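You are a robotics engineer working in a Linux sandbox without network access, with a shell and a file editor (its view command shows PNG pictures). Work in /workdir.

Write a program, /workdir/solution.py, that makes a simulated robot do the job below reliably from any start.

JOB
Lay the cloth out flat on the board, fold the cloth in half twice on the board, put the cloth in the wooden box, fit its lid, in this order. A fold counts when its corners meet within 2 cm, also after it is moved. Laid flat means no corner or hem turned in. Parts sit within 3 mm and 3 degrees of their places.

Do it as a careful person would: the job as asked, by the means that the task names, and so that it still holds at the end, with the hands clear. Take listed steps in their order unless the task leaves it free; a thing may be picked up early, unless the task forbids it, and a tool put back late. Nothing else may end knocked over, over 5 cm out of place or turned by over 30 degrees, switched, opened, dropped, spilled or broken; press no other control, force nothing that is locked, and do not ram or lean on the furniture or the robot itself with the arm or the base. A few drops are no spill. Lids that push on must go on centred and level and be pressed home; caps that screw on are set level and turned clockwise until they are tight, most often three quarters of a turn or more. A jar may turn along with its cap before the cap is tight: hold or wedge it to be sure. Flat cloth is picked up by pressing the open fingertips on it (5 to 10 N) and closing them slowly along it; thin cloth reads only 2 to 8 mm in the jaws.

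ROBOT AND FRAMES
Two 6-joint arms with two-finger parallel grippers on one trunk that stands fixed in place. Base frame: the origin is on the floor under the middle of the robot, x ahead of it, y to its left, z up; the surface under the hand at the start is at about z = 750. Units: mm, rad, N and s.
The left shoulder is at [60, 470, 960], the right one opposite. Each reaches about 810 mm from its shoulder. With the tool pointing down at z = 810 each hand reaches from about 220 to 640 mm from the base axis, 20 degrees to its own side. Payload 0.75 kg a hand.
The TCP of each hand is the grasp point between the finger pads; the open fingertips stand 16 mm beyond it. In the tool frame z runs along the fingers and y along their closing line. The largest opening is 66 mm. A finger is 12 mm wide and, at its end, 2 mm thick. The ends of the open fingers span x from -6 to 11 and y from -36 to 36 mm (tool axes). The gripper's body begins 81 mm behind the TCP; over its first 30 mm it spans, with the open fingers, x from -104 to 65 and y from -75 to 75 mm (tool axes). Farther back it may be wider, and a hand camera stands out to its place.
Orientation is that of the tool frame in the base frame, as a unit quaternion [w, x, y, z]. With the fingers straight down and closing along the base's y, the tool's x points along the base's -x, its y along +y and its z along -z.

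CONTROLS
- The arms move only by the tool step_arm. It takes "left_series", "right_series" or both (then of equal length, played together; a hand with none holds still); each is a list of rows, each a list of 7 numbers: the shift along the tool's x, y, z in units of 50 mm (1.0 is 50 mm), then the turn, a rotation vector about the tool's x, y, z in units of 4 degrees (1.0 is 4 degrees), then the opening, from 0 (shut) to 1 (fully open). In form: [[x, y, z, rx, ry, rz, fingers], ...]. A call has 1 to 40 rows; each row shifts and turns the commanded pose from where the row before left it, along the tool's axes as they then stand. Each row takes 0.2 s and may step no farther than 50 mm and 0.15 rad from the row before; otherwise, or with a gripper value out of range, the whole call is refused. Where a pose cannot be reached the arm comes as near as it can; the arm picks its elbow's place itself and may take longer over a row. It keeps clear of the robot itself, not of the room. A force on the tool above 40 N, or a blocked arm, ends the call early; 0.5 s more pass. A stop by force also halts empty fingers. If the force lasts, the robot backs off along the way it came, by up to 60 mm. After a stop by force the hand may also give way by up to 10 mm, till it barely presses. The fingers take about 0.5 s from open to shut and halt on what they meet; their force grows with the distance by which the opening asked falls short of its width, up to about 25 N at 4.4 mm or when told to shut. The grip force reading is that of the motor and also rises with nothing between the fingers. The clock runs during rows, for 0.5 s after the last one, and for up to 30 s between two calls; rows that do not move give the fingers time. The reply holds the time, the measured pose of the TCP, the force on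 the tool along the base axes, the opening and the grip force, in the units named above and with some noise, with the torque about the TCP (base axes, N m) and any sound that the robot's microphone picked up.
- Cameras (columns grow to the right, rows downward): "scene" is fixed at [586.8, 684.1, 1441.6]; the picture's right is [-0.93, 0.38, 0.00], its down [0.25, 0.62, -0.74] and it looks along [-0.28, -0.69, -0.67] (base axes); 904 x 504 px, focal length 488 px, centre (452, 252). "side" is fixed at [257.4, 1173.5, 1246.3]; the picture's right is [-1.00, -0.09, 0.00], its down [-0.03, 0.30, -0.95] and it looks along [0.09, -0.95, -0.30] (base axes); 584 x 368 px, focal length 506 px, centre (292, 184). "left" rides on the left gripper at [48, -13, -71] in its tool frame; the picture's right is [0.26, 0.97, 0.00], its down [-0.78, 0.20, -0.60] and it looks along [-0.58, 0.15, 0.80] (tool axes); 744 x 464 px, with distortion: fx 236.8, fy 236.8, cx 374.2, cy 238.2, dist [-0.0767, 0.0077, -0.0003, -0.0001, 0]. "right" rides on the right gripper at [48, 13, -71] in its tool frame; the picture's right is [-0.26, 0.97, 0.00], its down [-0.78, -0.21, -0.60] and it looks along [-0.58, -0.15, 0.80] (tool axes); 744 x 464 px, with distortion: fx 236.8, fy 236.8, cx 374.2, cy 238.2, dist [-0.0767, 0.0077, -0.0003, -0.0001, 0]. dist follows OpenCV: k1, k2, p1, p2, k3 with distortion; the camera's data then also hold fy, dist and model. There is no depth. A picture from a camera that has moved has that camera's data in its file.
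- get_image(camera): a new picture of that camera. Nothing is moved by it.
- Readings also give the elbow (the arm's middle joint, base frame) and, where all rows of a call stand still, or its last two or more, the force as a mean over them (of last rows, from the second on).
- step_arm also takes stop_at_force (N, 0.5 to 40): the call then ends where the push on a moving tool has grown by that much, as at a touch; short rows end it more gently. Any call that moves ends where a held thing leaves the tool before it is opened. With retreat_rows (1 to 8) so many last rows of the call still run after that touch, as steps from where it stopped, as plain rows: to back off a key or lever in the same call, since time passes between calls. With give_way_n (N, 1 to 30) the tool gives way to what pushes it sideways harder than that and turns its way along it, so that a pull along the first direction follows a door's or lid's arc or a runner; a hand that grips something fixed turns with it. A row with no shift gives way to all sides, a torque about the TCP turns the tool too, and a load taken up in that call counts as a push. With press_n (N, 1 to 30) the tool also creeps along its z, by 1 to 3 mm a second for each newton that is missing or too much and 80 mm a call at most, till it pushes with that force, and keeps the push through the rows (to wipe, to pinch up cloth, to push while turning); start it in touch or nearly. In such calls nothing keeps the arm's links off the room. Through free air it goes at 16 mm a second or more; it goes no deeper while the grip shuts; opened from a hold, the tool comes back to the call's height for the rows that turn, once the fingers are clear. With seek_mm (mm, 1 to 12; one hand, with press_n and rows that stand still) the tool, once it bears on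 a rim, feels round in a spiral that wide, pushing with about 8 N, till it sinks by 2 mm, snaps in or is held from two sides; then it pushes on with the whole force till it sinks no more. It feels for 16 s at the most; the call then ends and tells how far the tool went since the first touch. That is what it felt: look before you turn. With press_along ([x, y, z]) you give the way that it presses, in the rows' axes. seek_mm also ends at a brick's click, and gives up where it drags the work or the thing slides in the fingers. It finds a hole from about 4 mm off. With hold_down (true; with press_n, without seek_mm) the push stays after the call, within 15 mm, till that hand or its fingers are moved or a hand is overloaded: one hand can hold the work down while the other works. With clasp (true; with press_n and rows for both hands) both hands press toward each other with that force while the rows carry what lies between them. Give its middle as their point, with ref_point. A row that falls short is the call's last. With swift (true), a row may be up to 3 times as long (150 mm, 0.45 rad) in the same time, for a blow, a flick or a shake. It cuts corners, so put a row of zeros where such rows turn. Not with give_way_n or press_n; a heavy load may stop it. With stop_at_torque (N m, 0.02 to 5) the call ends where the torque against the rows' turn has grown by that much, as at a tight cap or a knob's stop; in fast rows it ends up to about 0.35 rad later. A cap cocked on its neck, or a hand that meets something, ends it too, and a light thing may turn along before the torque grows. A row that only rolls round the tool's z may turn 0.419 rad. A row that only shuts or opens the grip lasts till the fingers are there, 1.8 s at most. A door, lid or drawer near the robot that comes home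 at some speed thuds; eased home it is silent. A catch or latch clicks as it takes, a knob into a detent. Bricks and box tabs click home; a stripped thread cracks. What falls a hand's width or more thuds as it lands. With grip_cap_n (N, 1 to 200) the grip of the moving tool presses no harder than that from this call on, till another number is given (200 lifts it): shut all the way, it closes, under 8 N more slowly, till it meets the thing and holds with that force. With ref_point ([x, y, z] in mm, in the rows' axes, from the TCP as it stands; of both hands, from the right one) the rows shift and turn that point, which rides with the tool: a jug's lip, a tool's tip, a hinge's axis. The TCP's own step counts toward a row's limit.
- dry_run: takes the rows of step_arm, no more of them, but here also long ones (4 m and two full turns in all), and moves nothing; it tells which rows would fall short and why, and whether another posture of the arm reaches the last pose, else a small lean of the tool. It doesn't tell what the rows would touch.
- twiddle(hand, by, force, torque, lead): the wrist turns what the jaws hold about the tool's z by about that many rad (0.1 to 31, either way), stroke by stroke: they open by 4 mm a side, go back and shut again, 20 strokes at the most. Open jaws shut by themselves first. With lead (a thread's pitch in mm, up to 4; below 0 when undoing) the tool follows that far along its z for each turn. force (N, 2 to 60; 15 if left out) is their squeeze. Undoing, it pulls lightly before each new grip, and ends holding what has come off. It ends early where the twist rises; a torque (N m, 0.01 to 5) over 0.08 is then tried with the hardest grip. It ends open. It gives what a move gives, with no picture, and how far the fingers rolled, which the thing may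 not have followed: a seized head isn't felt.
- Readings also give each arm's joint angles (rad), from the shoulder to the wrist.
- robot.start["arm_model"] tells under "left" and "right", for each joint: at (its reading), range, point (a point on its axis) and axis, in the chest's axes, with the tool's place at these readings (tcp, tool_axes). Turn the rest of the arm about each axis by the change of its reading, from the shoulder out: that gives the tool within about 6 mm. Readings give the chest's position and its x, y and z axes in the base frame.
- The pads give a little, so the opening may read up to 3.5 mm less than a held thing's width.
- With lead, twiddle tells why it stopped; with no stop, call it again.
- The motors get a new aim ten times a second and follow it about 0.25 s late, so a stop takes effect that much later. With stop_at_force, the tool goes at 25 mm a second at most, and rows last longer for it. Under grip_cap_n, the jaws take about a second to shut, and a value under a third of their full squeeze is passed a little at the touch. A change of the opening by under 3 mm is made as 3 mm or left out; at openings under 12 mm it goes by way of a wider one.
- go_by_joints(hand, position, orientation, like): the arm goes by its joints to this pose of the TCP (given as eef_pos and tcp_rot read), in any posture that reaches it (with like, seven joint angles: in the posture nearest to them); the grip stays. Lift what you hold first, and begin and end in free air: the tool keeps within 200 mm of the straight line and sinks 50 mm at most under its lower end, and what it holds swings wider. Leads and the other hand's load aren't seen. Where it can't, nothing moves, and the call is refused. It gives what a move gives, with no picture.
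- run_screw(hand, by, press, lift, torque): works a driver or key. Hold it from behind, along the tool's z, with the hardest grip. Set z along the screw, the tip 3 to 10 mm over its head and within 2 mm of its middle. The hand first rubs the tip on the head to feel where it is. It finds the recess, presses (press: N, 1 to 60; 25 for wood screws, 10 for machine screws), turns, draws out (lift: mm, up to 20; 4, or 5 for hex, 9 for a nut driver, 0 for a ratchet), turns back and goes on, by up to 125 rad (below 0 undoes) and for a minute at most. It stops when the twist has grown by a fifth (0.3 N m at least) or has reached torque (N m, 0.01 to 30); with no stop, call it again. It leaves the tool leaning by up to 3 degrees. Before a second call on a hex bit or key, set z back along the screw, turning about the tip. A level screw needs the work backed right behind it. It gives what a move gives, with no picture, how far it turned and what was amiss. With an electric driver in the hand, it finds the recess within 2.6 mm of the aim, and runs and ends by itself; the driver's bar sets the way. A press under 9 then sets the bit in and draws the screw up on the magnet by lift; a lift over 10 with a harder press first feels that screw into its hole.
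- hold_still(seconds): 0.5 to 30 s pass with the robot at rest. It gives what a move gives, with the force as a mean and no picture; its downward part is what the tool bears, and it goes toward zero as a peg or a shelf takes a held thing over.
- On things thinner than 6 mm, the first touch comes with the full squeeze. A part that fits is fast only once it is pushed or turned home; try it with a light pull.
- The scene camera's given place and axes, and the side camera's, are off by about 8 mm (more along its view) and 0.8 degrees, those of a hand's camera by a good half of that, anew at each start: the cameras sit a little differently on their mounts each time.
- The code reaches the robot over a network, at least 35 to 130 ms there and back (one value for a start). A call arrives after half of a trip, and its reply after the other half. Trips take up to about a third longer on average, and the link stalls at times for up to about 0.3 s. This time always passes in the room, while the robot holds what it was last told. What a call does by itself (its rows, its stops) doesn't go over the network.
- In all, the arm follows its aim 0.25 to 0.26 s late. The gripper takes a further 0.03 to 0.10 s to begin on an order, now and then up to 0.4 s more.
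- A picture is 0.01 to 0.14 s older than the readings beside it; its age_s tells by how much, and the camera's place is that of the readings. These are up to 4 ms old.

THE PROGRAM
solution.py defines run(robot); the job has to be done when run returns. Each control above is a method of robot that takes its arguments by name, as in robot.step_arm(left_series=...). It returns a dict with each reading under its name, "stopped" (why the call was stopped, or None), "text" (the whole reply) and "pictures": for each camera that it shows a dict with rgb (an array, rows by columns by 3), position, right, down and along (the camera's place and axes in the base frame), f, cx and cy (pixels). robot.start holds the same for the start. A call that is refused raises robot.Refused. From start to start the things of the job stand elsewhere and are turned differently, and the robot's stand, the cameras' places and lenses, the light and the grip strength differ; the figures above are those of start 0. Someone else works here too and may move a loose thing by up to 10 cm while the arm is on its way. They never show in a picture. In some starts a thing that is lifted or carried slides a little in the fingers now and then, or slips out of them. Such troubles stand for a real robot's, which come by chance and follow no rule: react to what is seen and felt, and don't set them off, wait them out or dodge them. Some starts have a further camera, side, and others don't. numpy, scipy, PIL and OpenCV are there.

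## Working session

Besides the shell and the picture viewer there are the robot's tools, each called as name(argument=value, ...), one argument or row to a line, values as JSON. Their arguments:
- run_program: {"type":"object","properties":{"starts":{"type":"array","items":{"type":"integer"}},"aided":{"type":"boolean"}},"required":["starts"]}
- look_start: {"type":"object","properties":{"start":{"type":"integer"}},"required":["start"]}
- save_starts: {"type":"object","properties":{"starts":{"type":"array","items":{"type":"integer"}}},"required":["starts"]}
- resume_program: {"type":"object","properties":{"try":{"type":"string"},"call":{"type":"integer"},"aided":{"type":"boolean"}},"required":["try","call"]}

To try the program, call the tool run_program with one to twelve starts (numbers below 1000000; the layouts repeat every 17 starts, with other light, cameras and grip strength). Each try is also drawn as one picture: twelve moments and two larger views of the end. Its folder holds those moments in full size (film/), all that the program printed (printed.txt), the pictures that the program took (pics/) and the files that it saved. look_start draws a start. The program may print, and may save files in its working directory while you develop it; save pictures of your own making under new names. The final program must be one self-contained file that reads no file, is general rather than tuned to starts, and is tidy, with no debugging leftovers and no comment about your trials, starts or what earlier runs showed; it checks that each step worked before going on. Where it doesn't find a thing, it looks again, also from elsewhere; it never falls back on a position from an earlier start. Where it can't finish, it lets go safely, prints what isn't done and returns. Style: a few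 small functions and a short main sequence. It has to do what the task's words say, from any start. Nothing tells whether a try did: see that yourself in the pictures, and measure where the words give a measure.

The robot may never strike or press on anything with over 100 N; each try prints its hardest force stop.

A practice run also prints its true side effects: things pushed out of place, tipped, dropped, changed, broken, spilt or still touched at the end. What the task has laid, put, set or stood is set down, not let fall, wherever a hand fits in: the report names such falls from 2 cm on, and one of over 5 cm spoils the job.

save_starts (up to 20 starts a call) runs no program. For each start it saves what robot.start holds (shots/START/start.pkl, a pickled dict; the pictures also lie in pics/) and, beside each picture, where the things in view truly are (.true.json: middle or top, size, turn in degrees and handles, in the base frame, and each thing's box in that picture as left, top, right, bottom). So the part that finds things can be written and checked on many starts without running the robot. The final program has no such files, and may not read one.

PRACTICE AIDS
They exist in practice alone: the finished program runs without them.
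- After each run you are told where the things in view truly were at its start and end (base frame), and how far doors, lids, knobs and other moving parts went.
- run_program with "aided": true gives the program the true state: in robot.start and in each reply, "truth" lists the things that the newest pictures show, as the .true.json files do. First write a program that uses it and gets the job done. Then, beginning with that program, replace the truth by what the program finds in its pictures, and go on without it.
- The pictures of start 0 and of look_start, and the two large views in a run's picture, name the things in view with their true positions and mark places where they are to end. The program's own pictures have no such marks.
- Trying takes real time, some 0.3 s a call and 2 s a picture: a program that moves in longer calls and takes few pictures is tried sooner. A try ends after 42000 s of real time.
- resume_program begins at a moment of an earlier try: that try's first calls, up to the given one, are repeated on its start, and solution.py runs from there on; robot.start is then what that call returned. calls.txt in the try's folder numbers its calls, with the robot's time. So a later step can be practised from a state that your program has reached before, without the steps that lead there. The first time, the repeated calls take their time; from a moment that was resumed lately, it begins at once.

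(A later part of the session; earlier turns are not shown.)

```bash
cd /workdir && cat src/a_head.py src/b_arm.py src/c_view.py src/d_rig.py
```

```text
"""Spread a cloth on the board, fold it twice, put it in the wooden box and fit the lid.

Lengths are in mm and angles in rad, in the base frame. A hand's pose is the point between
its fingertips and the tool's rotation matrix.
"""
from collections import namedtuple
from contextlib import contextmanager, suppress
from itertools import combinations, permutations, product, zip_longest

import cv2
import numpy as np
from scipy import ndimage
from scipy.optimize import least_squares
from scipy.spatial.transform import Rotation
from scipy.special import expit

BOARD, BOARD_HEIGHT = 420.0, 6.0
CLOTH, BITE, NEARLY_OPEN = 315.0, 21.0, .78
BOX, BOX_HEIGHT, BOX_DEPTH = 216.0, 45.0, 39.0
LID_HEIGHT, LID_PLATE, KNOB = 14.0, 7.0, 28.0
UPPER_ARM, FOREARM, HAND, FINGER = np.array([59.55, 0.0, 300.0]), 300.0, 215.7, 16.0
X, Y, UP = np.eye(3)
DEG, QUARTER = np.pi / 180, np.pi / 2

Square = namedtuple("Square", "centre yaw")
Corner = namedtuple("Corner", "place inward chance", defaults=(1.0,))
Step = namedtuple("Step", "tip rot opening", defaults=(None, None, None))


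class Trouble(Exception):
    """A step could not be done as planned."""


# ---------------------------------------------------------------- geometry

def turn(vector):
    return cv2.Rodrigues(np.asarray(vector, float))[0]


def turn_between(first, second):
    return Rotation.from_matrix(first.T @ second).as_rotvec()


def length(vectors):
    return np.linalg.norm(vectors, axis=-1)


def mix(first, second, share):
    return first + (second - first) * share


def heading(angle):
    return np.array([np.cos(angle), np.sin(angle), 0.0])


def bearing(vector):
    return np.arctan2(vector[1], vector[0])


def wrap(angle, period=2 * np.pi):
    return (angle + period / 2) % period - period / 2


def place_on(square, ahead, left, up=0.0):
    """A point given from the middle of a square, along its sides."""
    return square.centre + turn(UP * square.yaw) @ np.array([ahead, left, up], float)


def off_centre(square, points):
    """How far points lie from the middle of a square, along whichever of its sides that is farther."""
    return abs((points - square.centre) @ turn(UP * square.yaw))[..., :2].max(-1)


def shifted(steps, shift):
    return {arm: Step(step.tip + shift, step.rot) for arm, step in steps.items()}


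def pointing(yaw, lean=0.0):
    """Fingers down with the camera facing yaw, and the fingertips leant that way."""
    return turn(UP * yaw) @ turn(-Y * lean) @ np.diag([-1.0, 1.0, -1.0])


# ---------------------------------------------------------------- arms

class Arm:
    """Kinematics of one arm, with the errors of its joints, its foot and its camera."""

    SPREAD = np.r_[np.array([1, .5, .5, 3, 3, 4]) * DEG, 6, 4, 3, 6, 6, 6, [.5 * DEG] * 3, .01, 2, 2]
    BODY = np.array([(x, y * side, z) for side in (1, -1) for x, y, z in (
        (0, 40, 0), (0, 68, -80), (-30, 76, -97), (30, 76, -97), (-104, 25, -100), (68, 25, -90))])

    def __init__(self, name, reading):
        self.name, self.side = name, 1 if name == "left" else -1
        self.shoulder = np.array([60.0, 470.0 * self.side, 960.0])
        self.error = np.zeros(len(self.SPREAD))
        self.read(reading)
        self.aim, self.opening = None, 1.0
        self.goal = Step(*self.pose())
        picture = reading["pictures"][name]
        self.mount = (self.goal.rot.T @ (picture["position"] - self.goal.tip),
                      self.goal.rot.T @ camera_axes(picture))

    def read(self, reading):
        self.joints = np.delete(reading[self.name + "_joint angles"], 2)
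        self.joints[[0, 3, 5]] *= -self.side
        self.planned = self.joints
        self.width = reading[self.name + "_width"]
        self.squeeze = reading[self.name + "_grasp_force"]

    @property
    def holding(self):
        return self.opening == 0 and self.width > .7

    def forward(self, q):
        upper = turn(UP * q[0]) @ turn(Y * q[1])
        fore = upper @ turn(Y * (q[2] - QUARTER))
        rot = fore @ turn(X * q[3]) @ turn(Y * q[4]) @ turn(X * q[5]) @ turn(Y * QUARTER)
        return self.shoulder + upper @ UPPER_ARM + fore[:, 0] * FOREARM + rot[:, 2] * HAND, rot

    def pose(self, joints=None):
        """The true pose at these joint readings."""
        tip, rot = self.forward((self.joints if joints is None else joints) + self.error[:6])
        return tip + self.error[6:9], rot

    def solve(self, tip, rot):
        """The joint readings at a true pose; NaN where it is too far."""
        wrist = tip - self.error[6:9] - rot[:, 2] * HAND - self.shoulder
        out, far, upper = length(wrist[:2]), length(wrist), length(UPPER_ARM)
        if far > upper + FOREARM:
            return np.full(6, np.nan)
        lean = np.arctan2(out, wrist[2])
        lean -= np.arccos((upper ** 2 + far ** 2 - FOREARM ** 2) / (2 * upper * far))
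        dip = np.arctan2(upper * np.cos(lean) - wrist[2], out - upper * np.sin(lean))
        lean -= np.arctan2(UPPER_ARM[0], UPPER_ARM[2])
        m = (turn(UP * bearing(wrist)) @ turn(Y * dip)).T @ rot @ turn(-Y * QUARTER)
        return np.array([bearing(wrist), lean, dip - lean + QUARTER, np.arctan2(m[1, 0], -m[2, 0]),
                         np.arccos(m[0, 0]), np.arctan2(m[0, 1], m[0, 2])]) - self.error[:6]

    def reaches(self, tip, rot):
        """Whether the joints allow a pose and the hand keeps off the robot's base plate."""
        q = self.solve(tip, rot)
        body = tip + self.BODY @ rot.T
        over_plate = (body[:, 0] < 178) & (abs(body[:, 1]) < 660) & (body[:, 2] < 852)
        return bool(q[1] < 1.19 and .55 < q[2] < 2.9 and abs(q[3]) < 1.9 and .25 < q[4] < 2.12
                    and abs(q[5]) < 2.85 and not over_plate.any())

    def step_to(self, tip, rot, opening=None, back=0.0):
        """A step to this pose, or back from it along the fingers, which lean as far as the arm's reach asks."""
        axis = heading(bearing(tip - self.shoulder) - QUARTER)
        for angle in sorted(np.arange(-30, 76, 3) * DEG, key=abs):
            leant = turn(axis * angle) @ rot
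            if self.reaches(tip - leant[:, 2] * back, leant):
                return Step(tip - leant[:, 2] * back, leant, opening)
        raise Trouble(f"the {self.name} hand does not reach {np.round(tip)}")

    def level_step(self, tip, yaw, opening, slack=0, least=0):
        """A step to tip with both fingertips level, facing within slack degrees of yaw; or None."""
        leans = range(least or -36, 46, 3)
        for lean, off in sorted(product(leans, range(-slack, slack + 1, 10)),
                                key=lambda choice: abs(choice[0] - 5) + abs(choice[1])):
            rot = pointing(yaw + off * DEG, lean * DEG)
            if all(self.reaches(tip + UP * up, rot) for up in (-8, 60)):
                return Step(tip, rot, opening)
        return None

    @staticmethod
    def lag(joints, motion):
        """How far friction and weight keep the joints behind their aim in a motion."""
        forward = np.array([.15, -.1 - .5 * joints[1], .13, .2, .13, .2])
        backward = -np.array([.15, 1.34 + 1.3 * joints[1], .9, .2, .35, .2])
        return mix(backward, forward, np.clip(.5 + motion / (.3 * DEG), 0, 1)) * DEG

    def rows(self, aims):
        """The rows of step_arm that lead through these joint angles."""
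        poses = [self.forward(aim) for aim in aims]
        return np.array([[*(b - a - (b_rot - a_rot)[:, 2] * FINGER) @ a_rot / 50,
                          *turn_between(a_rot, b_rot) / (4 * DEG), self.opening]
                         for (a, a_rot), (b, b_rot) in zip(poses, poses[1:])])

    def rows_needed(self, step, speed):
        if step.tip is None:
            return 1
        rows = self.rows(np.linspace(self.planned, self.solve(step.tip, step.rot), 7))
        return int(6 * max(length(rows[:, :3]).max() * 250 / speed, length(rows[:, 3:6]).max() / 1.9) + 1.6)

    def rows_to(self, step, count):
        """Make a step the new goal. Gives its rows, which take up the lag as early as they can."""
        opening, aims = self.opening, [self.aim] * (count + 1)
        self.opening = opening if step.opening is None else step.opening
        if step.tip is not None:
            start, self.planned, self.goal = self.planned, self.solve(step.tip, step.rot), step
            lags = self.aim - start, self.lag(self.planned, self.planned - start)
            for ramp in range(1, count + 1):
                aims = np.linspace(start, self.planned, count + 1)
                aims += mix(*lags, np.minimum(np.arange(count + 1) / ramp, 1)[:, None])
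                if (length(self.rows(aims)[:, :6].reshape(-1, 2, 3)) < (1, 2.14)).all():
                    break
        self.aim, rows = aims[-1], self.rows(aims)
        rows[:, 6] = np.linspace(opening, self.opening, count + 1)[1:]
        return rows.tolist()

    def view(self, picture, joints=None):
        """A picture of this hand's camera, placed where the camera truly is."""
        tip, rot = self.pose(joints)
        place, axes = self.mount
        place = place + self.error[9:12]
        edges = [np.cross(Y, 12 * X - place)]
        edges += [np.cross([24, 0, 60], [8, 29 * side, 0] - place) * side for side in (1, -1)]
        return View(picture, tip + rot @ place, rot @ turn(self.error[12:15]) @ axes, self.error[15:],
                    rot @ np.transpose(edges))


# ---------------------------------------------------------------- pictures

def camera_axes(picture):
    axes = np.column_stack([picture[key] for key in ("right", "down", "along")])
    return Rotation.from_matrix(axes).as_matrix()


def developed(picture):
    return dict(picture, smooth=cv2.GaussianBlur(picture["rgb"].astype(np.float32), (0, 0), .7) + 4)


def warmth(colours):
    """Clearly positive on wood and on the board, clearly negative on the blue table."""
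    return np.log(colours[..., 0] / colours[..., 2])


class View:
    """A picture with the place, axes and lens of its camera."""

    def __init__(self, picture, place, axes, lens_error=(0, 0, 0), fingers=-np.outer(UP, [1, 1, 1])):
        self.image, self.place, self.axes, self.fingers = picture["smooth"], place, axes, fingers
        self.focal = np.array([picture["f"], picture.get("fy", picture["f"])]) * (1 + lens_error[0])
        self.middle = np.array([picture["cx"], picture["cy"]]) - .5 + lens_error[1:]
        self.distortion = np.array(picture.get("dist", np.zeros(5)), float)

    def pixels(self, points):
        seen = (points - self.place) @ self.axes
        x, y = np.moveaxis(seen[..., :2] / np.maximum(seen[..., 2:], 1.0), -1, 0)
        k1, k2, p1, p2, k3 = self.distortion
        r2 = np.minimum(x * x + y * y, 9)
        scale = 1 + r2 * (k1 + r2 * (k2 + r2 * k3)) + 2 * (p1 * y + p2 * x) * (r2 < 9)
        return np.stack([x * scale + p2 * r2, y * scale + p1 * r2], -1) * self.focal + self.middle

    def colours(self, pixels):
        """Colours at a 2-D array of pixels; black outside the picture."""
        pixels = np.clip(pixels, -9, 4000).astype(np.float32)
        return cv2.remap(self.image, pixels, None, cv2.INTER_LINEAR, borderValue=(4, 4, 4))

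    def shows(self, points):
        """Whether points are in the picture, and before the open fingers or between them."""
        pixels = self.pixels(points)
        inside = (pixels > 2) & (pixels < np.array(self.image.shape[1::-1]) - 3)
        free = (points - self.place) @ self.fingers > 0
        return inside.all(-1) & (free[..., 0] | free[..., 1:].all(-1))


def slab_outline(square, size, height, eye):
    """Points on the outline of a square slab as seen from eye, and the outline's direction there."""
    points, ways = [], []
    for out in (heading(square.yaw + k * QUARTER) for k in range(4)):
        middle, way = square.centre + out * size / 2, np.cross(UP, out)
        middle = middle - UP * height * ((eye - middle) @ out > 0)
        points += [middle + way * size * share for share in np.linspace(-.46, .46, 24)]
        ways += [way] * 24
    return np.array(points), np.array(ways)


def find_edges(view, points, ways, reach):
    """Where brown first gives way to blue across an expected outline: found, pixels, normals."""
    pixels = view.pixels(points)
    along = view.pixels(points + ways) - pixels
    normals = along[:, ::-1] * [-1, 1] / (length(along)[:, None] + 1e-9)
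    offsets = np.arange(-reach - 3, reach + 3.1, .5)
    colours = view.colours(pixels[:, None] + offsets[:, None] * normals[:, None])
    warm, tint = warmth(colours), colours[..., 0] - colours[..., 2]
    crossing = (warm[:, :-12] > .3) & (warm[:, 12:] < -.17)
    crossing &= np.arange(crossing.shape[1]) < crossing.argmax(1)[:, None] + 12
    fall = (tint[:, 4:-8] - tint[:, 8:-4]) * crossing
    first = fall.argmax(1)
    profile = np.take_along_axis(tint, first[:, None] + np.arange(13), 1)
    brown = np.clip((profile - profile[:, -1:]) / (profile[:, :1] - profile[:, -1:] + 1e-6), 0, 1)
    shift = offsets[first] + (brown.sum(1) - .5) / 2
    return fall.max(1) > 3, pixels + shift[:, None] * normals, normals


def fit_outlines(model, size, reaches, extra=lambda: ()):
    """Fit the size unknowns of model, which gives (view, points, ways) for each picture.

    The unknowns are in units of their expected spread. Gives them and the edge points that agree.
    """
    def misses(x):
        return np.concatenate([((view.pixels(points) - pixels) * normals).sum(1)[found]
                               for (view, points, _), (found, pixels, normals) in zip(model(x), edges)])

    def cost(x):
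        miss = misses(x) * 8 / reach
        return np.r_[np.sign(miss) * np.sqrt(np.log1p(miss ** 2)), extra(), x]

    x = np.zeros(size)
    for reach in reaches:
        edges = [find_edges(*outline, reach) for outline in model(x)]
        x = least_squares(cost, x, max_nfev=12).x
    return x, int((abs(misses(x)) < 1.5).sum())


def ground(centre, yaw, half, pitch):
    """A level grid of points; its first index runs along yaw and its second to the left of that."""
    line = np.arange(-half, half + 1, pitch, dtype=float)
    return centre + line[:, None, None] * heading(yaw) + line[:, None] * heading(yaw + QUARTER)


def find_square(view, around, half, size, allowed=lambda points: True):
    """The square of this size that is most brown within and most blue around, and its score."""
    best, inner = (-np.inf, None), int(size / 5) | 1
    for yaw in np.arange(0, 90, 3) * DEG:
        points = ground(around, yaw, half, 5)
        colours = view.colours(view.pixels(points))
        brown = (warmth(colours) > .3) & (colours[..., 0] > 1.12 * colours[..., 1]) & allowed(points)
        blue = (warmth(colours) < -.17).astype(float)
        rim = [ndimage.uniform_filter(blue, n) * n * n for n in (inner + 6, inner)]
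        score = ndimage.uniform_filter(brown - blue, inner) + .5 * (rim[0] - rim[1]) / (12 * inner + 36)
        if score.max() > best[0]:
            best = score.max(), Square(points.reshape(-1, 3)[score.argmax()], yaw)
    return best


def fingertip_pixels(views, expected):
    """The inner end of each open finger: the peak of what stays colourless in all these pictures."""
    colour = np.mean([np.ptp(view.image, axis=2) for view in views], 0)
    parts = ndimage.label(colour < .45 * np.median(colour[:150]))[0]
    across = (expected[1] - expected[0]) / length(expected[1] - expected[0])
    found = []
    for (column, row), inward in zip(expected.astype(int) - 45, (across, -across)):
        window = parts[row:row + 90, column:column + 90]
        finger = np.argwhere(window == np.bincount(window.ravel(), minlength=2)[1:].argmax() + 1)[:, ::-1]
        if not len(finger):
            return None
        found.append(finger[(finger @ (across[::-1] * [1, -1] + .7 * inward)).argmax()] + (column, row))
    return np.array(found)


# ---------------------------------------------------------------- moving

class Rig:
    """The robot: moves both arms together and takes pictures."""

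    def __init__(self, robot):
        self.robot = robot
        self.arms = self.left, self.right = [Arm(name, robot.start) for name in ("left", "right")]
        self.scene_error, self.board = np.zeros(6), None

    def picture(self, camera):
        return developed(self.robot.get_image(camera=camera)["pictures"][camera])

    def scene(self, picture=None):
        picture = picture or self.picture("scene")
        return View(picture, picture["position"] + self.scene_error[:3],
                    turn(self.scene_error[3:]) @ camera_axes(picture))

    def look(self, arm):
        return arm.view(self.picture(arm.name))

    def read(self, reading):
        for arm in (self.left, self.right):
            arm.read(reading)
        return reading["stopped"]

    def anchor(self, arm):
        """Rows count from the commanded pose: make that the pose at which the hand stands."""
        arm.aim = arm.joints + arm.lag(arm.joints, 0)
        tip, rot = arm.forward(arm.aim)
        like = np.insert(arm.aim * np.where([1, 0, 0, 1, 0, 1], -arm.side, 1), 2, 0)
        try:
            self.read(self.robot.go_by_joints(
                hand=arm.name, position=(tip - rot[:, 2] * FINGER).tolist(), like=like.tolist(),
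                orientation=np.roll(Rotation.from_matrix(rot).as_quat(), 1).tolist()))
        except self.robot.Refused as refusal:
            print("going on from the pose as read:", refusal)

    def move(self, paths, speed=220.0, tries=3, **options):
        """Take each hand along its steps, all in time with each other."""
        loaded = [arm for arm in paths if arm.holding and all(not step.opening for step in paths[arm])]
        for arm, steps in paths.items():
            if any(step.tip is not None and np.isnan(arm.solve(*step[:2])).any() for step in steps):
                raise Trouble(f"the way is out of the {arm.name} hand's reach")
            if arm.aim is None:
                self.anchor(arm)
        rows = {arm: [] for arm in paths}
        for steps in zip_longest(*paths.values(), fillvalue=Step()):
            count = max(arm.rows_needed(step, speed) for arm, step in zip(paths, steps))
            for arm, step in zip(paths, steps):
                rows[arm] += arm.rows_to(step, count)
        for first in range(0, len(rows[arm]), 40):
            series = {arm.name + "_series": rows[arm][first:first + 40] for arm in paths}
            stopped = self.read(self.robot.step_arm(**series, **options))
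            if stopped:
                break
        if not stopped and not options and any(abs(arm.aim - arm.joints).max() > 3.2 * DEG for arm in paths):
            stopped = "a hand fell short"
        if stopped or options:
            for arm in paths:
                arm.aim, arm.goal = None, Step(*arm.pose())
        if not all(arm.holding for arm in loaded):
            raise Trouble("a hand lost its hold")
        if stopped:
            # The stop for a lost load also comes when only a loose layer of cloth leaves the fingers.
            if tries == 1 or not ("left the tool" in stopped or "fell short" in stopped):
                raise Trouble(stopped)
            passed = np.argmin([length(step.tip - arm.goal.tip) for step in paths[arm] if step.tip is not None] or 0)
            self.move({arm: steps[passed:] for arm, steps in paths.items()}, speed, tries - 1)

    def carry(self, *targets, speed=200.0, **options):
        """Take the hands through these targets as if a bar joined them."""
        arms = list(targets[0])
        paths = {arm: [] for arm in arms}
        for start, end in zip([{arm: arm.goal for arm in arms}, *targets], targets):
            tips = np.array([[target[arm].tip for arm in arms] for target in (start, end)])
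            middles = tips.mean(1)
            spokes = tips - middles[:, None]
            swing = wrap(bearing(spokes[1, 0]) - bearing(spokes[0, 0]))
            for share in np.linspace(0, 1, int(length(tips[1] - tips[0]).max() / 60) + 2)[1:]:
                for arm, first, last in zip(arms, *spokes):
                    spoke = turn(UP * swing * share) @ mix(first, turn(-UP * swing) @ last, share)
                    rot = start[arm].rot @ turn(turn_between(start[arm].rot, end[arm].rot) * share)
                    paths[arm].append(arm.step_to(mix(*middles, share) + spoke, rot))
        self.move(paths, speed, **options)

    def press(self, holds, force, openings, along=None, **options):
        """Press down, or along a way in the tool's axes, while the fingers go through these openings."""
        series = {arm.name + "_series": [[0] * 6 + [float(min(opening, hold.opening or 1))] for opening in openings]
                  for arm, hold in holds.items()}
        along = -np.mean([arm.pose()[1][2] for arm in holds], 0) if along is None else along
        stopped = self.read(self.robot.step_arm(**series, press_n=force, press_along=along.tolist(), **options))
        for arm, rows in zip(holds, series.values()):
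            arm.aim, arm.goal, arm.opening = None, Step(*arm.pose()), rows[-1][6]
        return stopped

    def feel_board(self, arms):
        """Correct the height of hands whose fingertips are pressed on the board."""
        for arm in arms:
            if off_centre(self.board, arm.goal.tip) < BOARD / 2 - 20:
                arm.error[8] += np.clip(self.board.centre[2] + 1.5 - arm.goal.tip[2], -5, 5) / 2

    def rise(self, arm):
        """A step straight up, clear of what stands on the table."""
        return arm.step_to(arm.goal.tip + UP * max(self.board.centre[2] + 120 - arm.goal.tip[2], 0), arm.goal.rot)

    def park(self, arms):
        """Take these hands out of the way, each to its own side."""
        if arms:
            self.move({arm: [self.rise(arm), arm.step_to(arm.shoulder + [300, 60 * arm.side, 70], pointing(0))]
                       for arm in arms})

    def grip(self, arms, opening):
        self.move({arm: [Step(opening=opening)] for arm in arms})


def calibrate(rig):
    """Find the board, and fit the errors of the arms and cameras to its edges seen from many sides."""
    scene = rig.picture("scene")
    score, rough = find_square(rig.scene(scene), np.array([400.0, -150.0, 746.0]), 850, BOARD)
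    if score < .7:
        raise Trouble("the board is not in view")
    rough = Square(rough.centre, wrap(rough.yaw + 20 * DEG, QUARTER) - 20 * DEG)
    rig.arms = [arm for arm in rig.arms if length(rough.centre - arm.shoulder) < 900]
    shots = []
    for ahead, out, up, yaw, lean in ((-60, 230, 260, 30, -10), (-90, 190, 150, -10, -5), (0, 330, 230, 85, 5),
                                      (90, 270, 190, 130, 5), (40, 200, 290, 80, -5)):
        rig.move({arm: [arm.step_to(place_on(rough, ahead, out * arm.side, up),
                                    pointing(rough.yaw - yaw * DEG * arm.side, lean * DEG), 1.0), Step(), Step()]
                  for arm in rig.arms})
        shots += [(arm, rig.picture(arm.name), arm.joints) for arm in rig.arms]

    def finger_ends(arm):
        picture, joints = next(shot[1:] for shot in shots if shot[0] is arm)
        tip, rot = arm.pose(joints)
        return arm.view(picture, joints).pixels(tip + np.array([[8, -33.4, 0], [8, 33.4, 0]]) @ rot.T)

    def finger_misses():
        return 2 * np.ravel([finger_ends(arm) - seen for arm, seen in ends.items() if seen is not None])

    def model(x):
        rig.board = Square(rough.centre + x[:3] * 25, rough.yaw + x[3] * 3 * DEG)
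        rig.scene_error = x[4:10] * np.repeat([10, .8 * DEG], 3)
        for arm, error in zip(rig.arms, x[10:].reshape(len(rig.arms), -1)):
            arm.error = error * Arm.SPREAD
        views = [rig.scene(scene)] + [arm.view(picture, joints) for arm, picture, joints in shots]
        return [(view, *slab_outline(rig.board, BOARD, BOARD_HEIGHT, view.place)) for view in views]

    ends = {arm: fingertip_pixels([arm.view(*shot[1:]) for shot in shots if shot[0] is arm], finger_ends(arm))
            for arm in rig.arms}
    x, agreeing = fit_outlines(model, 10 + len(Arm.SPREAD) * len(rig.arms), (45, 25, 10, 4), finger_misses)
    model(x)
    if agreeing < 25 * len(shots):
        raise Trouble("the cameras do not agree on the board")
```

```bash
cd /workdir && cat src/e_sight.py src/f_cloth.py
```

```text
# ---------------------------------------------------------------- seeing the cloth

class Cloth:
    """The cloth as seen from above: a level grid with its footprint."""

    PITCH = 2.0

    def __init__(self, views, around, board, half=300):
        self.points = ground(np.r_[around[:2], board.centre[2] + 2], 0, half, self.PITCH)
        shown = np.array([view.shows(self.points) for view in views])
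        colours = np.array([view.colours(view.pixels(self.points)) for view in views])
        pale = np.array([self.pale(view, seen, board) for view, seen in zip(views, colours)])
        allowed = (self.points[..., 0] > 150) | (abs(self.points[..., 1]) > 680)
        allowed &= (abs((self.points - board.centre) @ turn(UP * board.yaw)) < (280, 590, 9)).all(-1)
        parts = ndimage.label(ndimage.binary_opening(
            (pale | ~shown).all(0) & pale.any(0) & allowed, np.ones((3, 3))))[0]
        largest = parts == np.bincount(parts.ravel(), minlength=2)[1:].argmax() + 1
        self.mask = ndimage.binary_fill_holes(ndimage.binary_closing(largest, np.ones((3, 3))))
        self.whole = ndimage.binary_erosion(shown.any(0), iterations=3)[self.mask].all()
        self.cells = self.points[self.mask]
        self.share = len(self.cells) * (self.PITCH / CLOTH) ** 2
        self.roomy = (self.points - board.centre) @ heading(board.yaw + QUARTER) > 10 - BOARD / 2
        self.raised = pale.any(0) & ~pale.all(0) & shown.all(0)

    @staticmethod
    def pale(view, colours, board):
        """Which colours are neither blue like the table nor as dark or as yellow as the board."""
        brown = view.colours(view.pixels(ground(*board, BOARD / 2 - 6, 6)))
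        brown = brown[(warmth(brown) > .33) & (brown[..., 0] > np.maximum(1.17 * brown[..., 1], 70))]
        _, board_green, board_blue = np.median(brown, 0) if len(brown) > 200 else (130, 100, 75)
        green, blue = colours[..., 1], colours[..., 2]
        warm = warmth(colours) > -.12
        bright = blue > np.maximum(1.25 * board_blue, .58 * ndimage.maximum_filter(blue * warm, 7))
        return ndimage.binary_closing(warm & bright & (green / blue < .96 * board_green / board_blue))

    def at(self, layer, points):
        cells = (np.asarray(points) - self.points[0, 0])[..., :2] / self.PITCH
        return ndimage.map_coordinates(layer.astype(float), np.moveaxis(cells, -1, 0), order=1)

    def corner(self, first, second):
        """Where the edges meet that face these two ways."""
        inner = self.cells[(self.cells @ (first + second)).argmax()] - 32 * (first + second)
        steps, band = np.arange(.5, 60)[:, None, None], np.arange(-20, 21, 4)[:, None]
        return inner + sum(way * np.median(self.at(self.mask, inner + steps * way + band * other).sum(0))
                           for way, other in permutations((first, second)))

    def frame(self, near):
        """The rectangle around the cloth: its middle, its yaw nearest to near, and its two sizes."""
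        middle, sizes, angle = cv2.minAreaRect(self.cells[:, :2].astype(np.float32))
        quarters = round((near - angle * DEG) / QUARTER)
        return np.r_[middle, self.cells[0, 2]], angle * DEG + quarters * QUARTER, np.roll(sizes, quarters)

    def outer_corners(self, near):
        """The corners of the cloth as a rectangle: far left, near left, near right and far right."""
        way, across, _ = turn(UP * self.frame(near)[1]).T
        return np.array([self.corner(way * out, across * side) for out, side in ((1, 1), (-1, 1), (-1, -1), (1, -1))])

    def tips(self):
        """The tips of the outline, likeliest first. The cloth's own corners are sharp, low and far out."""
        def around(layer, radius):
            disc = length(ground(np.zeros(3), 0, radius, self.PITCH)) < radius
            return cv2.filter2D(layer.astype(float), -1, disc / disc.sum())

        blunt = np.where(self.mask, around(self.mask, 30), 1)
        odds = 6.7 - 26 * blunt - 6 * around(self.raised, 36) + length(self.points - self.cells.mean(0)) / 65
        peaks = (odds == ndimage.maximum_filter(odds, 25)) & (blunt < .45) & self.roomy
        return sorted((Corner(place, bearing(self.cells[length(self.cells - place) < 45].mean(0) - place), chance)
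                       for place, chance in zip(self.points[peaks], expit(odds[peaks]))), key=lambda tip: -tip.chance)


def lookout(arm, centre):
    """A pose from which this hand's camera sees the surroundings of centre, clear of the fingers."""
    for back, off in product(range(190, 600, 50), (90, 75, 60, 45)):
        yaw, lean = -arm.side * off * DEG, np.arctan2(back + 160, 440) - 22 * DEG
        tip, rot = centre - heading(yaw) * back + UP * 370, pointing(yaw, lean) @ turn(UP * arm.side * 10 * DEG)
        if arm.reaches(tip, rot):
            return Step(tip, rot, 1.0)
    raise Trouble(f"the {arm.name} hand cannot look at {np.round(centre)}")


def survey(rig, centre):
    """Lift the hands and take a picture of centre with each of them."""
    if any(arm.holding for arm in rig.arms):
        let_go(rig)
    rig.move({arm: [rig.rise(arm), lookout(arm, centre), Step()] for arm in rig.arms})
    return [rig.look(arm) for arm in rig.arms]


def find_cloth(rig, expected):
    """Look for the cloth where it is expected, then all along the table."""
    for centre in (expected, *(place_on(rig.board, 0, left) for left in (0, 360, -250))):
        for _ in range(2):
            cloth = Cloth(survey(rig, centre), centre, rig.board)
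            if cloth.share < .07:
                break
            if cloth.whole:
                return cloth
            centre = cloth.cells.mean(0)
        else:
            return cloth
    raise Trouble("the cloth is not in view")


# ---------------------------------------------------------------- spreading the cloth

def work_place(rig, ahead=32, aside=28):
    """A place at most so far from the middle of the board, drawn toward where both hands reach best."""
    toward = (np.array([420.0, 0, 0]) - rig.board.centre) @ turn(UP * rig.board.yaw)
    return place_on(rig.board, np.clip(toward[0], -ahead, ahead), np.clip(toward[1], -aside, aside))


def apart(holds):
    """Whether two hands at these poses keep off each other."""
    (first, first_rot, _), (second, second_rot, _) = holds.values()
    way = heading(bearing(second - first))
    body = np.vstack([Arm.BODY, [(side * 45, 0, -HAND) for side in (1, -1)]])
    return (body @ first_rot.T @ way).max() - (body @ second_rot.T @ way).min() + 20 < length(second - first)


def pinch(rig, holds, force):
    """Press the open fingertips down and close them slowly on the cloth. Gives where they were pressed."""
    if not all(holds.values()):
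        raise Trouble("the cloth is out of reach")
    rig.park([arm for arm in rig.arms if arm not in holds])
    rig.move({arm: [arm.step_to(hold.tip + UP * 110, *hold[1:])] for arm, hold in holds.items()}, tries=1)
    pressed = {}
    for tilt in (0, 1.5 * DEG, -1.5 * DEG):
        rig.move({arm: [Step(hold.tip + UP * up, hold.rot @ turn(X * tilt)) for up in (50, 20, 7)]
                  for arm, hold in holds.items()}, 130)
        rig.press(holds, force, [1.0] * 8)
        rig.feel_board(holds)
        pressed.update({arm: Step(arm.goal.tip, hold.rot) for arm, hold in holds.items()})
        widest = max(hold.opening for hold in holds.values())
        stopped = rig.press(holds, force, [*np.arange(widest - .06, .17, -.06), 0.0, 0.0], grip_cap_n=22)
        for squeeze in (23, 24):
            if stopped or min(arm.squeeze for arm in holds) < 12:
                stopped = rig.press(holds, min(force, 8), [0.0] * 3, grip_cap_n=squeeze)
        holds = {arm: Step(*hold[:2], min(hold.opening + .12, 1)) for arm, hold in holds.items() if not arm.holding}
        if not holds:
            return pressed
        rig.move({arm: [arm.step_to(arm.goal.tip + UP * 30, hold.rot), Step(opening=hold.opening)]
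                  for arm, hold in holds.items()})
    raise Trouble("the fingers did not catch the cloth")


def let_go(rig):
    """Lower cloth that hangs in the hands to the board, and open them."""
    loaded = {arm: arm.goal for arm in rig.arms if arm.holding}
    if any(step.tip[2] > rig.board.centre[2] + 40 for step in loaded.values()):
        middle = np.mean([step.tip for step in loaded.values()], 0)
        ends = {arm: Step(work_place(rig) + np.clip(step.tip - middle, -140, 140) * (X + Y), step.rot)
                for arm, step in loaded.items()}
        with suppress(Trouble):
            rig.park([arm for arm in rig.arms if arm not in loaded])
            rig.carry({arm: rig.rise(arm) for arm in loaded}, shifted(ends, UP * 150), shifted(ends, UP * 20))
    rig.grip(rig.arms, 1.0)


def fetch(rig, place):
    """Bring the cloth from a place on the right back to the board."""
    holds = {rig.right: rig.right.level_step(place, bearing(place - rig.right.shoulder), .7, 40)}
    pinch(rig, holds, 8)
    rig.carry(shifted(holds, UP * 350))
    let_go(rig)
    return work_place(rig)


def lay_down(rig, ends, way, drop):
    """Trail the hanging cloth onto the board along way, till the hands are at ends."""
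    path = [shifted(ends, (UP * up - way * back) * drop) for back, up in (
        (1.2, 1.1), (1.18, 1.0), (.97, .88), (.54, .54), (.28, .18), (.17, .04), (0, 0))]
    rig.carry(path[0])
    rig.carry(*path[1:], speed=160)


def corner_hold(arm, corner, facing=None, opening=1.0):
    """A pose with the fingers astride a corner, or as nearly so as the arm reaches; or None."""
    tip = corner.place + heading(corner.inward) * BITE
    outward = bearing(tip - arm.shoulder)
    facing = outward + wrap((corner.inward if facing is None else facing) - outward, np.pi)
    return arm.level_step(tip, facing, opening, 20) or arm.level_step(tip, facing, min(opening, .8), 90)


def pair_holds(cloth, pair):
    """Holds astride two tips. Open cloth is taken by its side hems instead, which rolls its corners less."""
    if cloth.share < NEARLY_OPEN:
        return {arm: corner_hold(arm, tip) for arm, tip in pair.items()}
    left, right = pair.values()
    return {arm: corner_hold(arm, tip, bearing(left.place - right.place) + QUARTER * (P['v'] != 'g'), .7) for arm, tip in pair.items()}


def turned_hold(arm, hold, tip, angle):
    """A level pose at tip, turned from hold by this angle as far as the wrist allows."""
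    yaw = bearing(hold.rot[:, 1]) - QUARTER
    outward = bearing(tip - arm.shoulder)
    yaw = outward + np.clip(wrap(yaw - outward) + wrap(angle), -2.2, 2.2)
    return arm.level_step(tip, yaw, None, 30) or Step(tip, pointing(yaw))


def shake_out(rig, cloth):
    """Hang the cloth from the left hand and lay it down lengthwise. Gives where it then lies."""
    hold = next(filter(None, (corner_hold(rig.left, tip) for tip in cloth.tips())), None)
    if not hold:
        return fetch(rig, cloth.cells[length(cloth.cells - work_place(rig)).argsort()[len(cloth.cells) // 10]])
    end = Step(np.array([370.0, -90.0, rig.board.centre[2] + 10]), pointing(-60 * DEG))
    pinch(rig, {rig.left: hold}, 7)
    rig.carry({rig.left: Step(hold.tip + UP * 330, hold.rot)})
    lay_down(rig, {rig.left: end}, -Y, 410)
    rig.grip([rig.left], 1.0)
    return end.tip + Y * 190


def best_pair(rig, cloth, used):
    """The tips that are likeliest to be the ends of one hem, one for each hand and not both just used."""
    def rating(pair):
        span = length(pair[0].place - pair[1].place)
        again = cloth.share < NEARLY_OPEN and all(length((used - tip.place)[:, :2]).min() < 65 for tip in pair)
        handy = np.interp(span, (140, 250, 330, 350), (0, 1, 1, .3))
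        handy *= abs(pair[0].place - pair[1].place)[1] / span + (3 if cloth.share < NEARLY_OPEN else 0)
        return pair[0].chance * pair[1].chance * handy / (1 + 9 * again)

    for pair in sorted(filter(rating, combinations(cloth.tips(), 2)), key=rating, reverse=True)[:8]:
        for left, right in sorted(permutations(pair), key=lambda order: order[1].place[1]):
            if left.place[1] > right.place[1] - 80:
                holds = pair_holds(cloth, {rig.left: left, rig.right: right})
                if all(holds.values()) and apart(holds):
                    return {rig.left: left, rig.right: right}
    return None


def hold_apart(rig, holds, span):
    """Hold the hands high over the board, this far apart if the cloth lets them. Gives how far they got."""
    rig.carry({arm: Step(work_place(rig) + Y * arm.side * span / 2 + UP * 330, hold.rot)
               for arm, hold in holds.items()})
    return length(rig.left.pose()[0] - rig.right.pose()[0])


def draw_taut(rig, holds, span):
    """Draw the hands apart till the cloth holds them back. Gives its length between them."""
    for span in np.arange(min(span - 10, 260), 440, 18):
        reached = hold_apart(rig, holds, span)
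        if reached < span - 12:
            break
    return reached - 13


def stretch_out(rig, cloth, pair, turn_over):
    """Hang the cloth between both hands, draw it taut and lay it on the board. Gives where it then lies."""
    def ends(span):
        middle = work_place(rig) - X * 6 + across * max(span / 2 - 148, 0)
        middle += UP * 20 - way * 112 if turn_over else UP * 8 + way * 137
        return {arm: turned_hold(arm, hold, middle + across * arm.side * span / 2,
                                 bearing(-way - across * arm.side) - pair[arm].inward) for arm, hold in holds.items()}

    holds = pair_holds(cloth, pair)
    left, right = (tip.place for tip in pair.values())
    way, across, _ = turn(UP * rig.board.yaw).T
    way = way * np.sign(np.cross(left - right, cloth.cells.mean(0) - right)[2])
    pinch(rig, holds, 7)
    span = length(rig.left.goal.tip - rig.right.goal.tip) - 2
    rig.carry(shifted({arm: arm.goal for arm in holds}, UP * 200))
    if cloth.share >= NEARLY_OPEN and length(left - right) > CLOTH - 25:
        hold_apart(rig, ends(span), span)
    else:
        span = draw_taut(rig, ends(CLOTH - 25), span)
    SAY('span', int(length(left - right)), int(span), [arm.width for arm in holds], P['v'] + 'so'[int(abs(left - right)[1] > abs(left - right)[0])], int(way[0] > 0))
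    lay_down(rig, ends(span), -way if turn_over else way, np.interp(span, (300, 400), (285, 215)))
    rig.grip(holds, 1.0)
    return work_place(rig)


def stroke(rig, corners, height):
    """Sweep the shut fingers at this height from inside the cloth out over these corners."""
    ends = {arm: arm.level_step(corner.place - heading(corner.inward) * 10, -arm.side * 20 * DEG, .1, 40)
            for arm, corner in corners.items()}
    if all(ends.values()):
        rig.move({arm: [rig.rise(arm)] for arm in corners})
        for speed, path in ((220, ((80, 110), (80, 30))), (60, ((80, height), (40, height), (0, height), (0, 40)))):
            rig.move({arm: [arm.step_to(end.tip + heading(corners[arm].inward) * inside + UP * up, *end[1:])
                            for inside, up in path] for arm, end in ends.items()}, speed)


def smooth(rig, cloth):
    """Stroke the four corners of the open cloth flat. Gives where it then lies."""
    middle = cloth.cells.mean(0)
    corners = [Corner(place, bearing(middle - place)) for place in cloth.outer_corners(rig.board.yaw)]
    for pair in (corners[::3], corners[1:3]):
        if off_centre(rig.board, pair[1].place) < BOARD / 2:
            stroke(rig, dict(zip(rig.arms, pair)), P['h'])
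    SAY('span 0 0 []', 'Sm', P['h'])
    return middle


def lies_flat(cloth, board):
    """Whether the cloth is a full square with four sharp corners, all on the board."""
    corners = cloth.outer_corners(board.yaw)
    sides = length(corners - np.roll(corners, 1, 0))
    blunt = max(length(cloth.cells - corner).min() for corner in corners)
    SAY('flat?', round(cloth.share, 2), sides.round(), round(blunt, 1), int(off_centre(board, corners).max()), [round(float(c.chance), 2) for c in cloth.tips()[:5]])
    return cloth.share > .95 and sides.min() > CLOTH - 15 and blunt < 9 and off_centre(board, corners).max() < BOARD / 2 - 4


def spread(rig):
    """Shake and stretch the cloth till it lies flat on the board."""
    place, used, shares = place_on(rig.board, 0, 300), np.zeros((1, 3)), []
    for _ in range(16):
        with recovering(rig):
            cloth = find_cloth(rig, place)
            lies_flat(cloth, rig.board)
            if cloth.share > NEARLY_OPEN:
                P['h'] = int(np.random.choice([2, 4]))
                cloth = find_cloth(rig, smooth(rig, cloth))
                if lies_flat(cloth, rig.board):
                    return cloth
            P['v'] = 'A' if cloth.share < NEARLY_OPEN else 'ffggc'[np.random.randint(5)]
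            shares.append(cloth.share)
            stuck = len(shares) > 4 and max(shares[-3:]) < min(max(shares[:-3]) + .05, NEARLY_OPEN)
            pair = not stuck and np.ptp(cloth.cells, axis=0).max() > 240 and best_pair(rig, cloth, used)
            place, shares = cloth.cells.mean(0), shares if pair else []
            place = stretch_out(rig, cloth, pair, P['v'] in 'fg') if pair else shake_out(rig, cloth)
        used = np.array([arm.goal.tip for arm in rig.arms])
    raise Trouble("the cloth does not come to lie flat")


@contextmanager
def recovering(rig):
    """Report trouble, let go safely and carry on."""
    try:
        yield
    except (Trouble, rig.robot.Refused) as trouble:
        SAY('TROUBLE', [arm.width for arm in rig.arms])
        print(trouble)
        with suppress(Trouble, rig.robot.Refused):
            let_go(rig)
```

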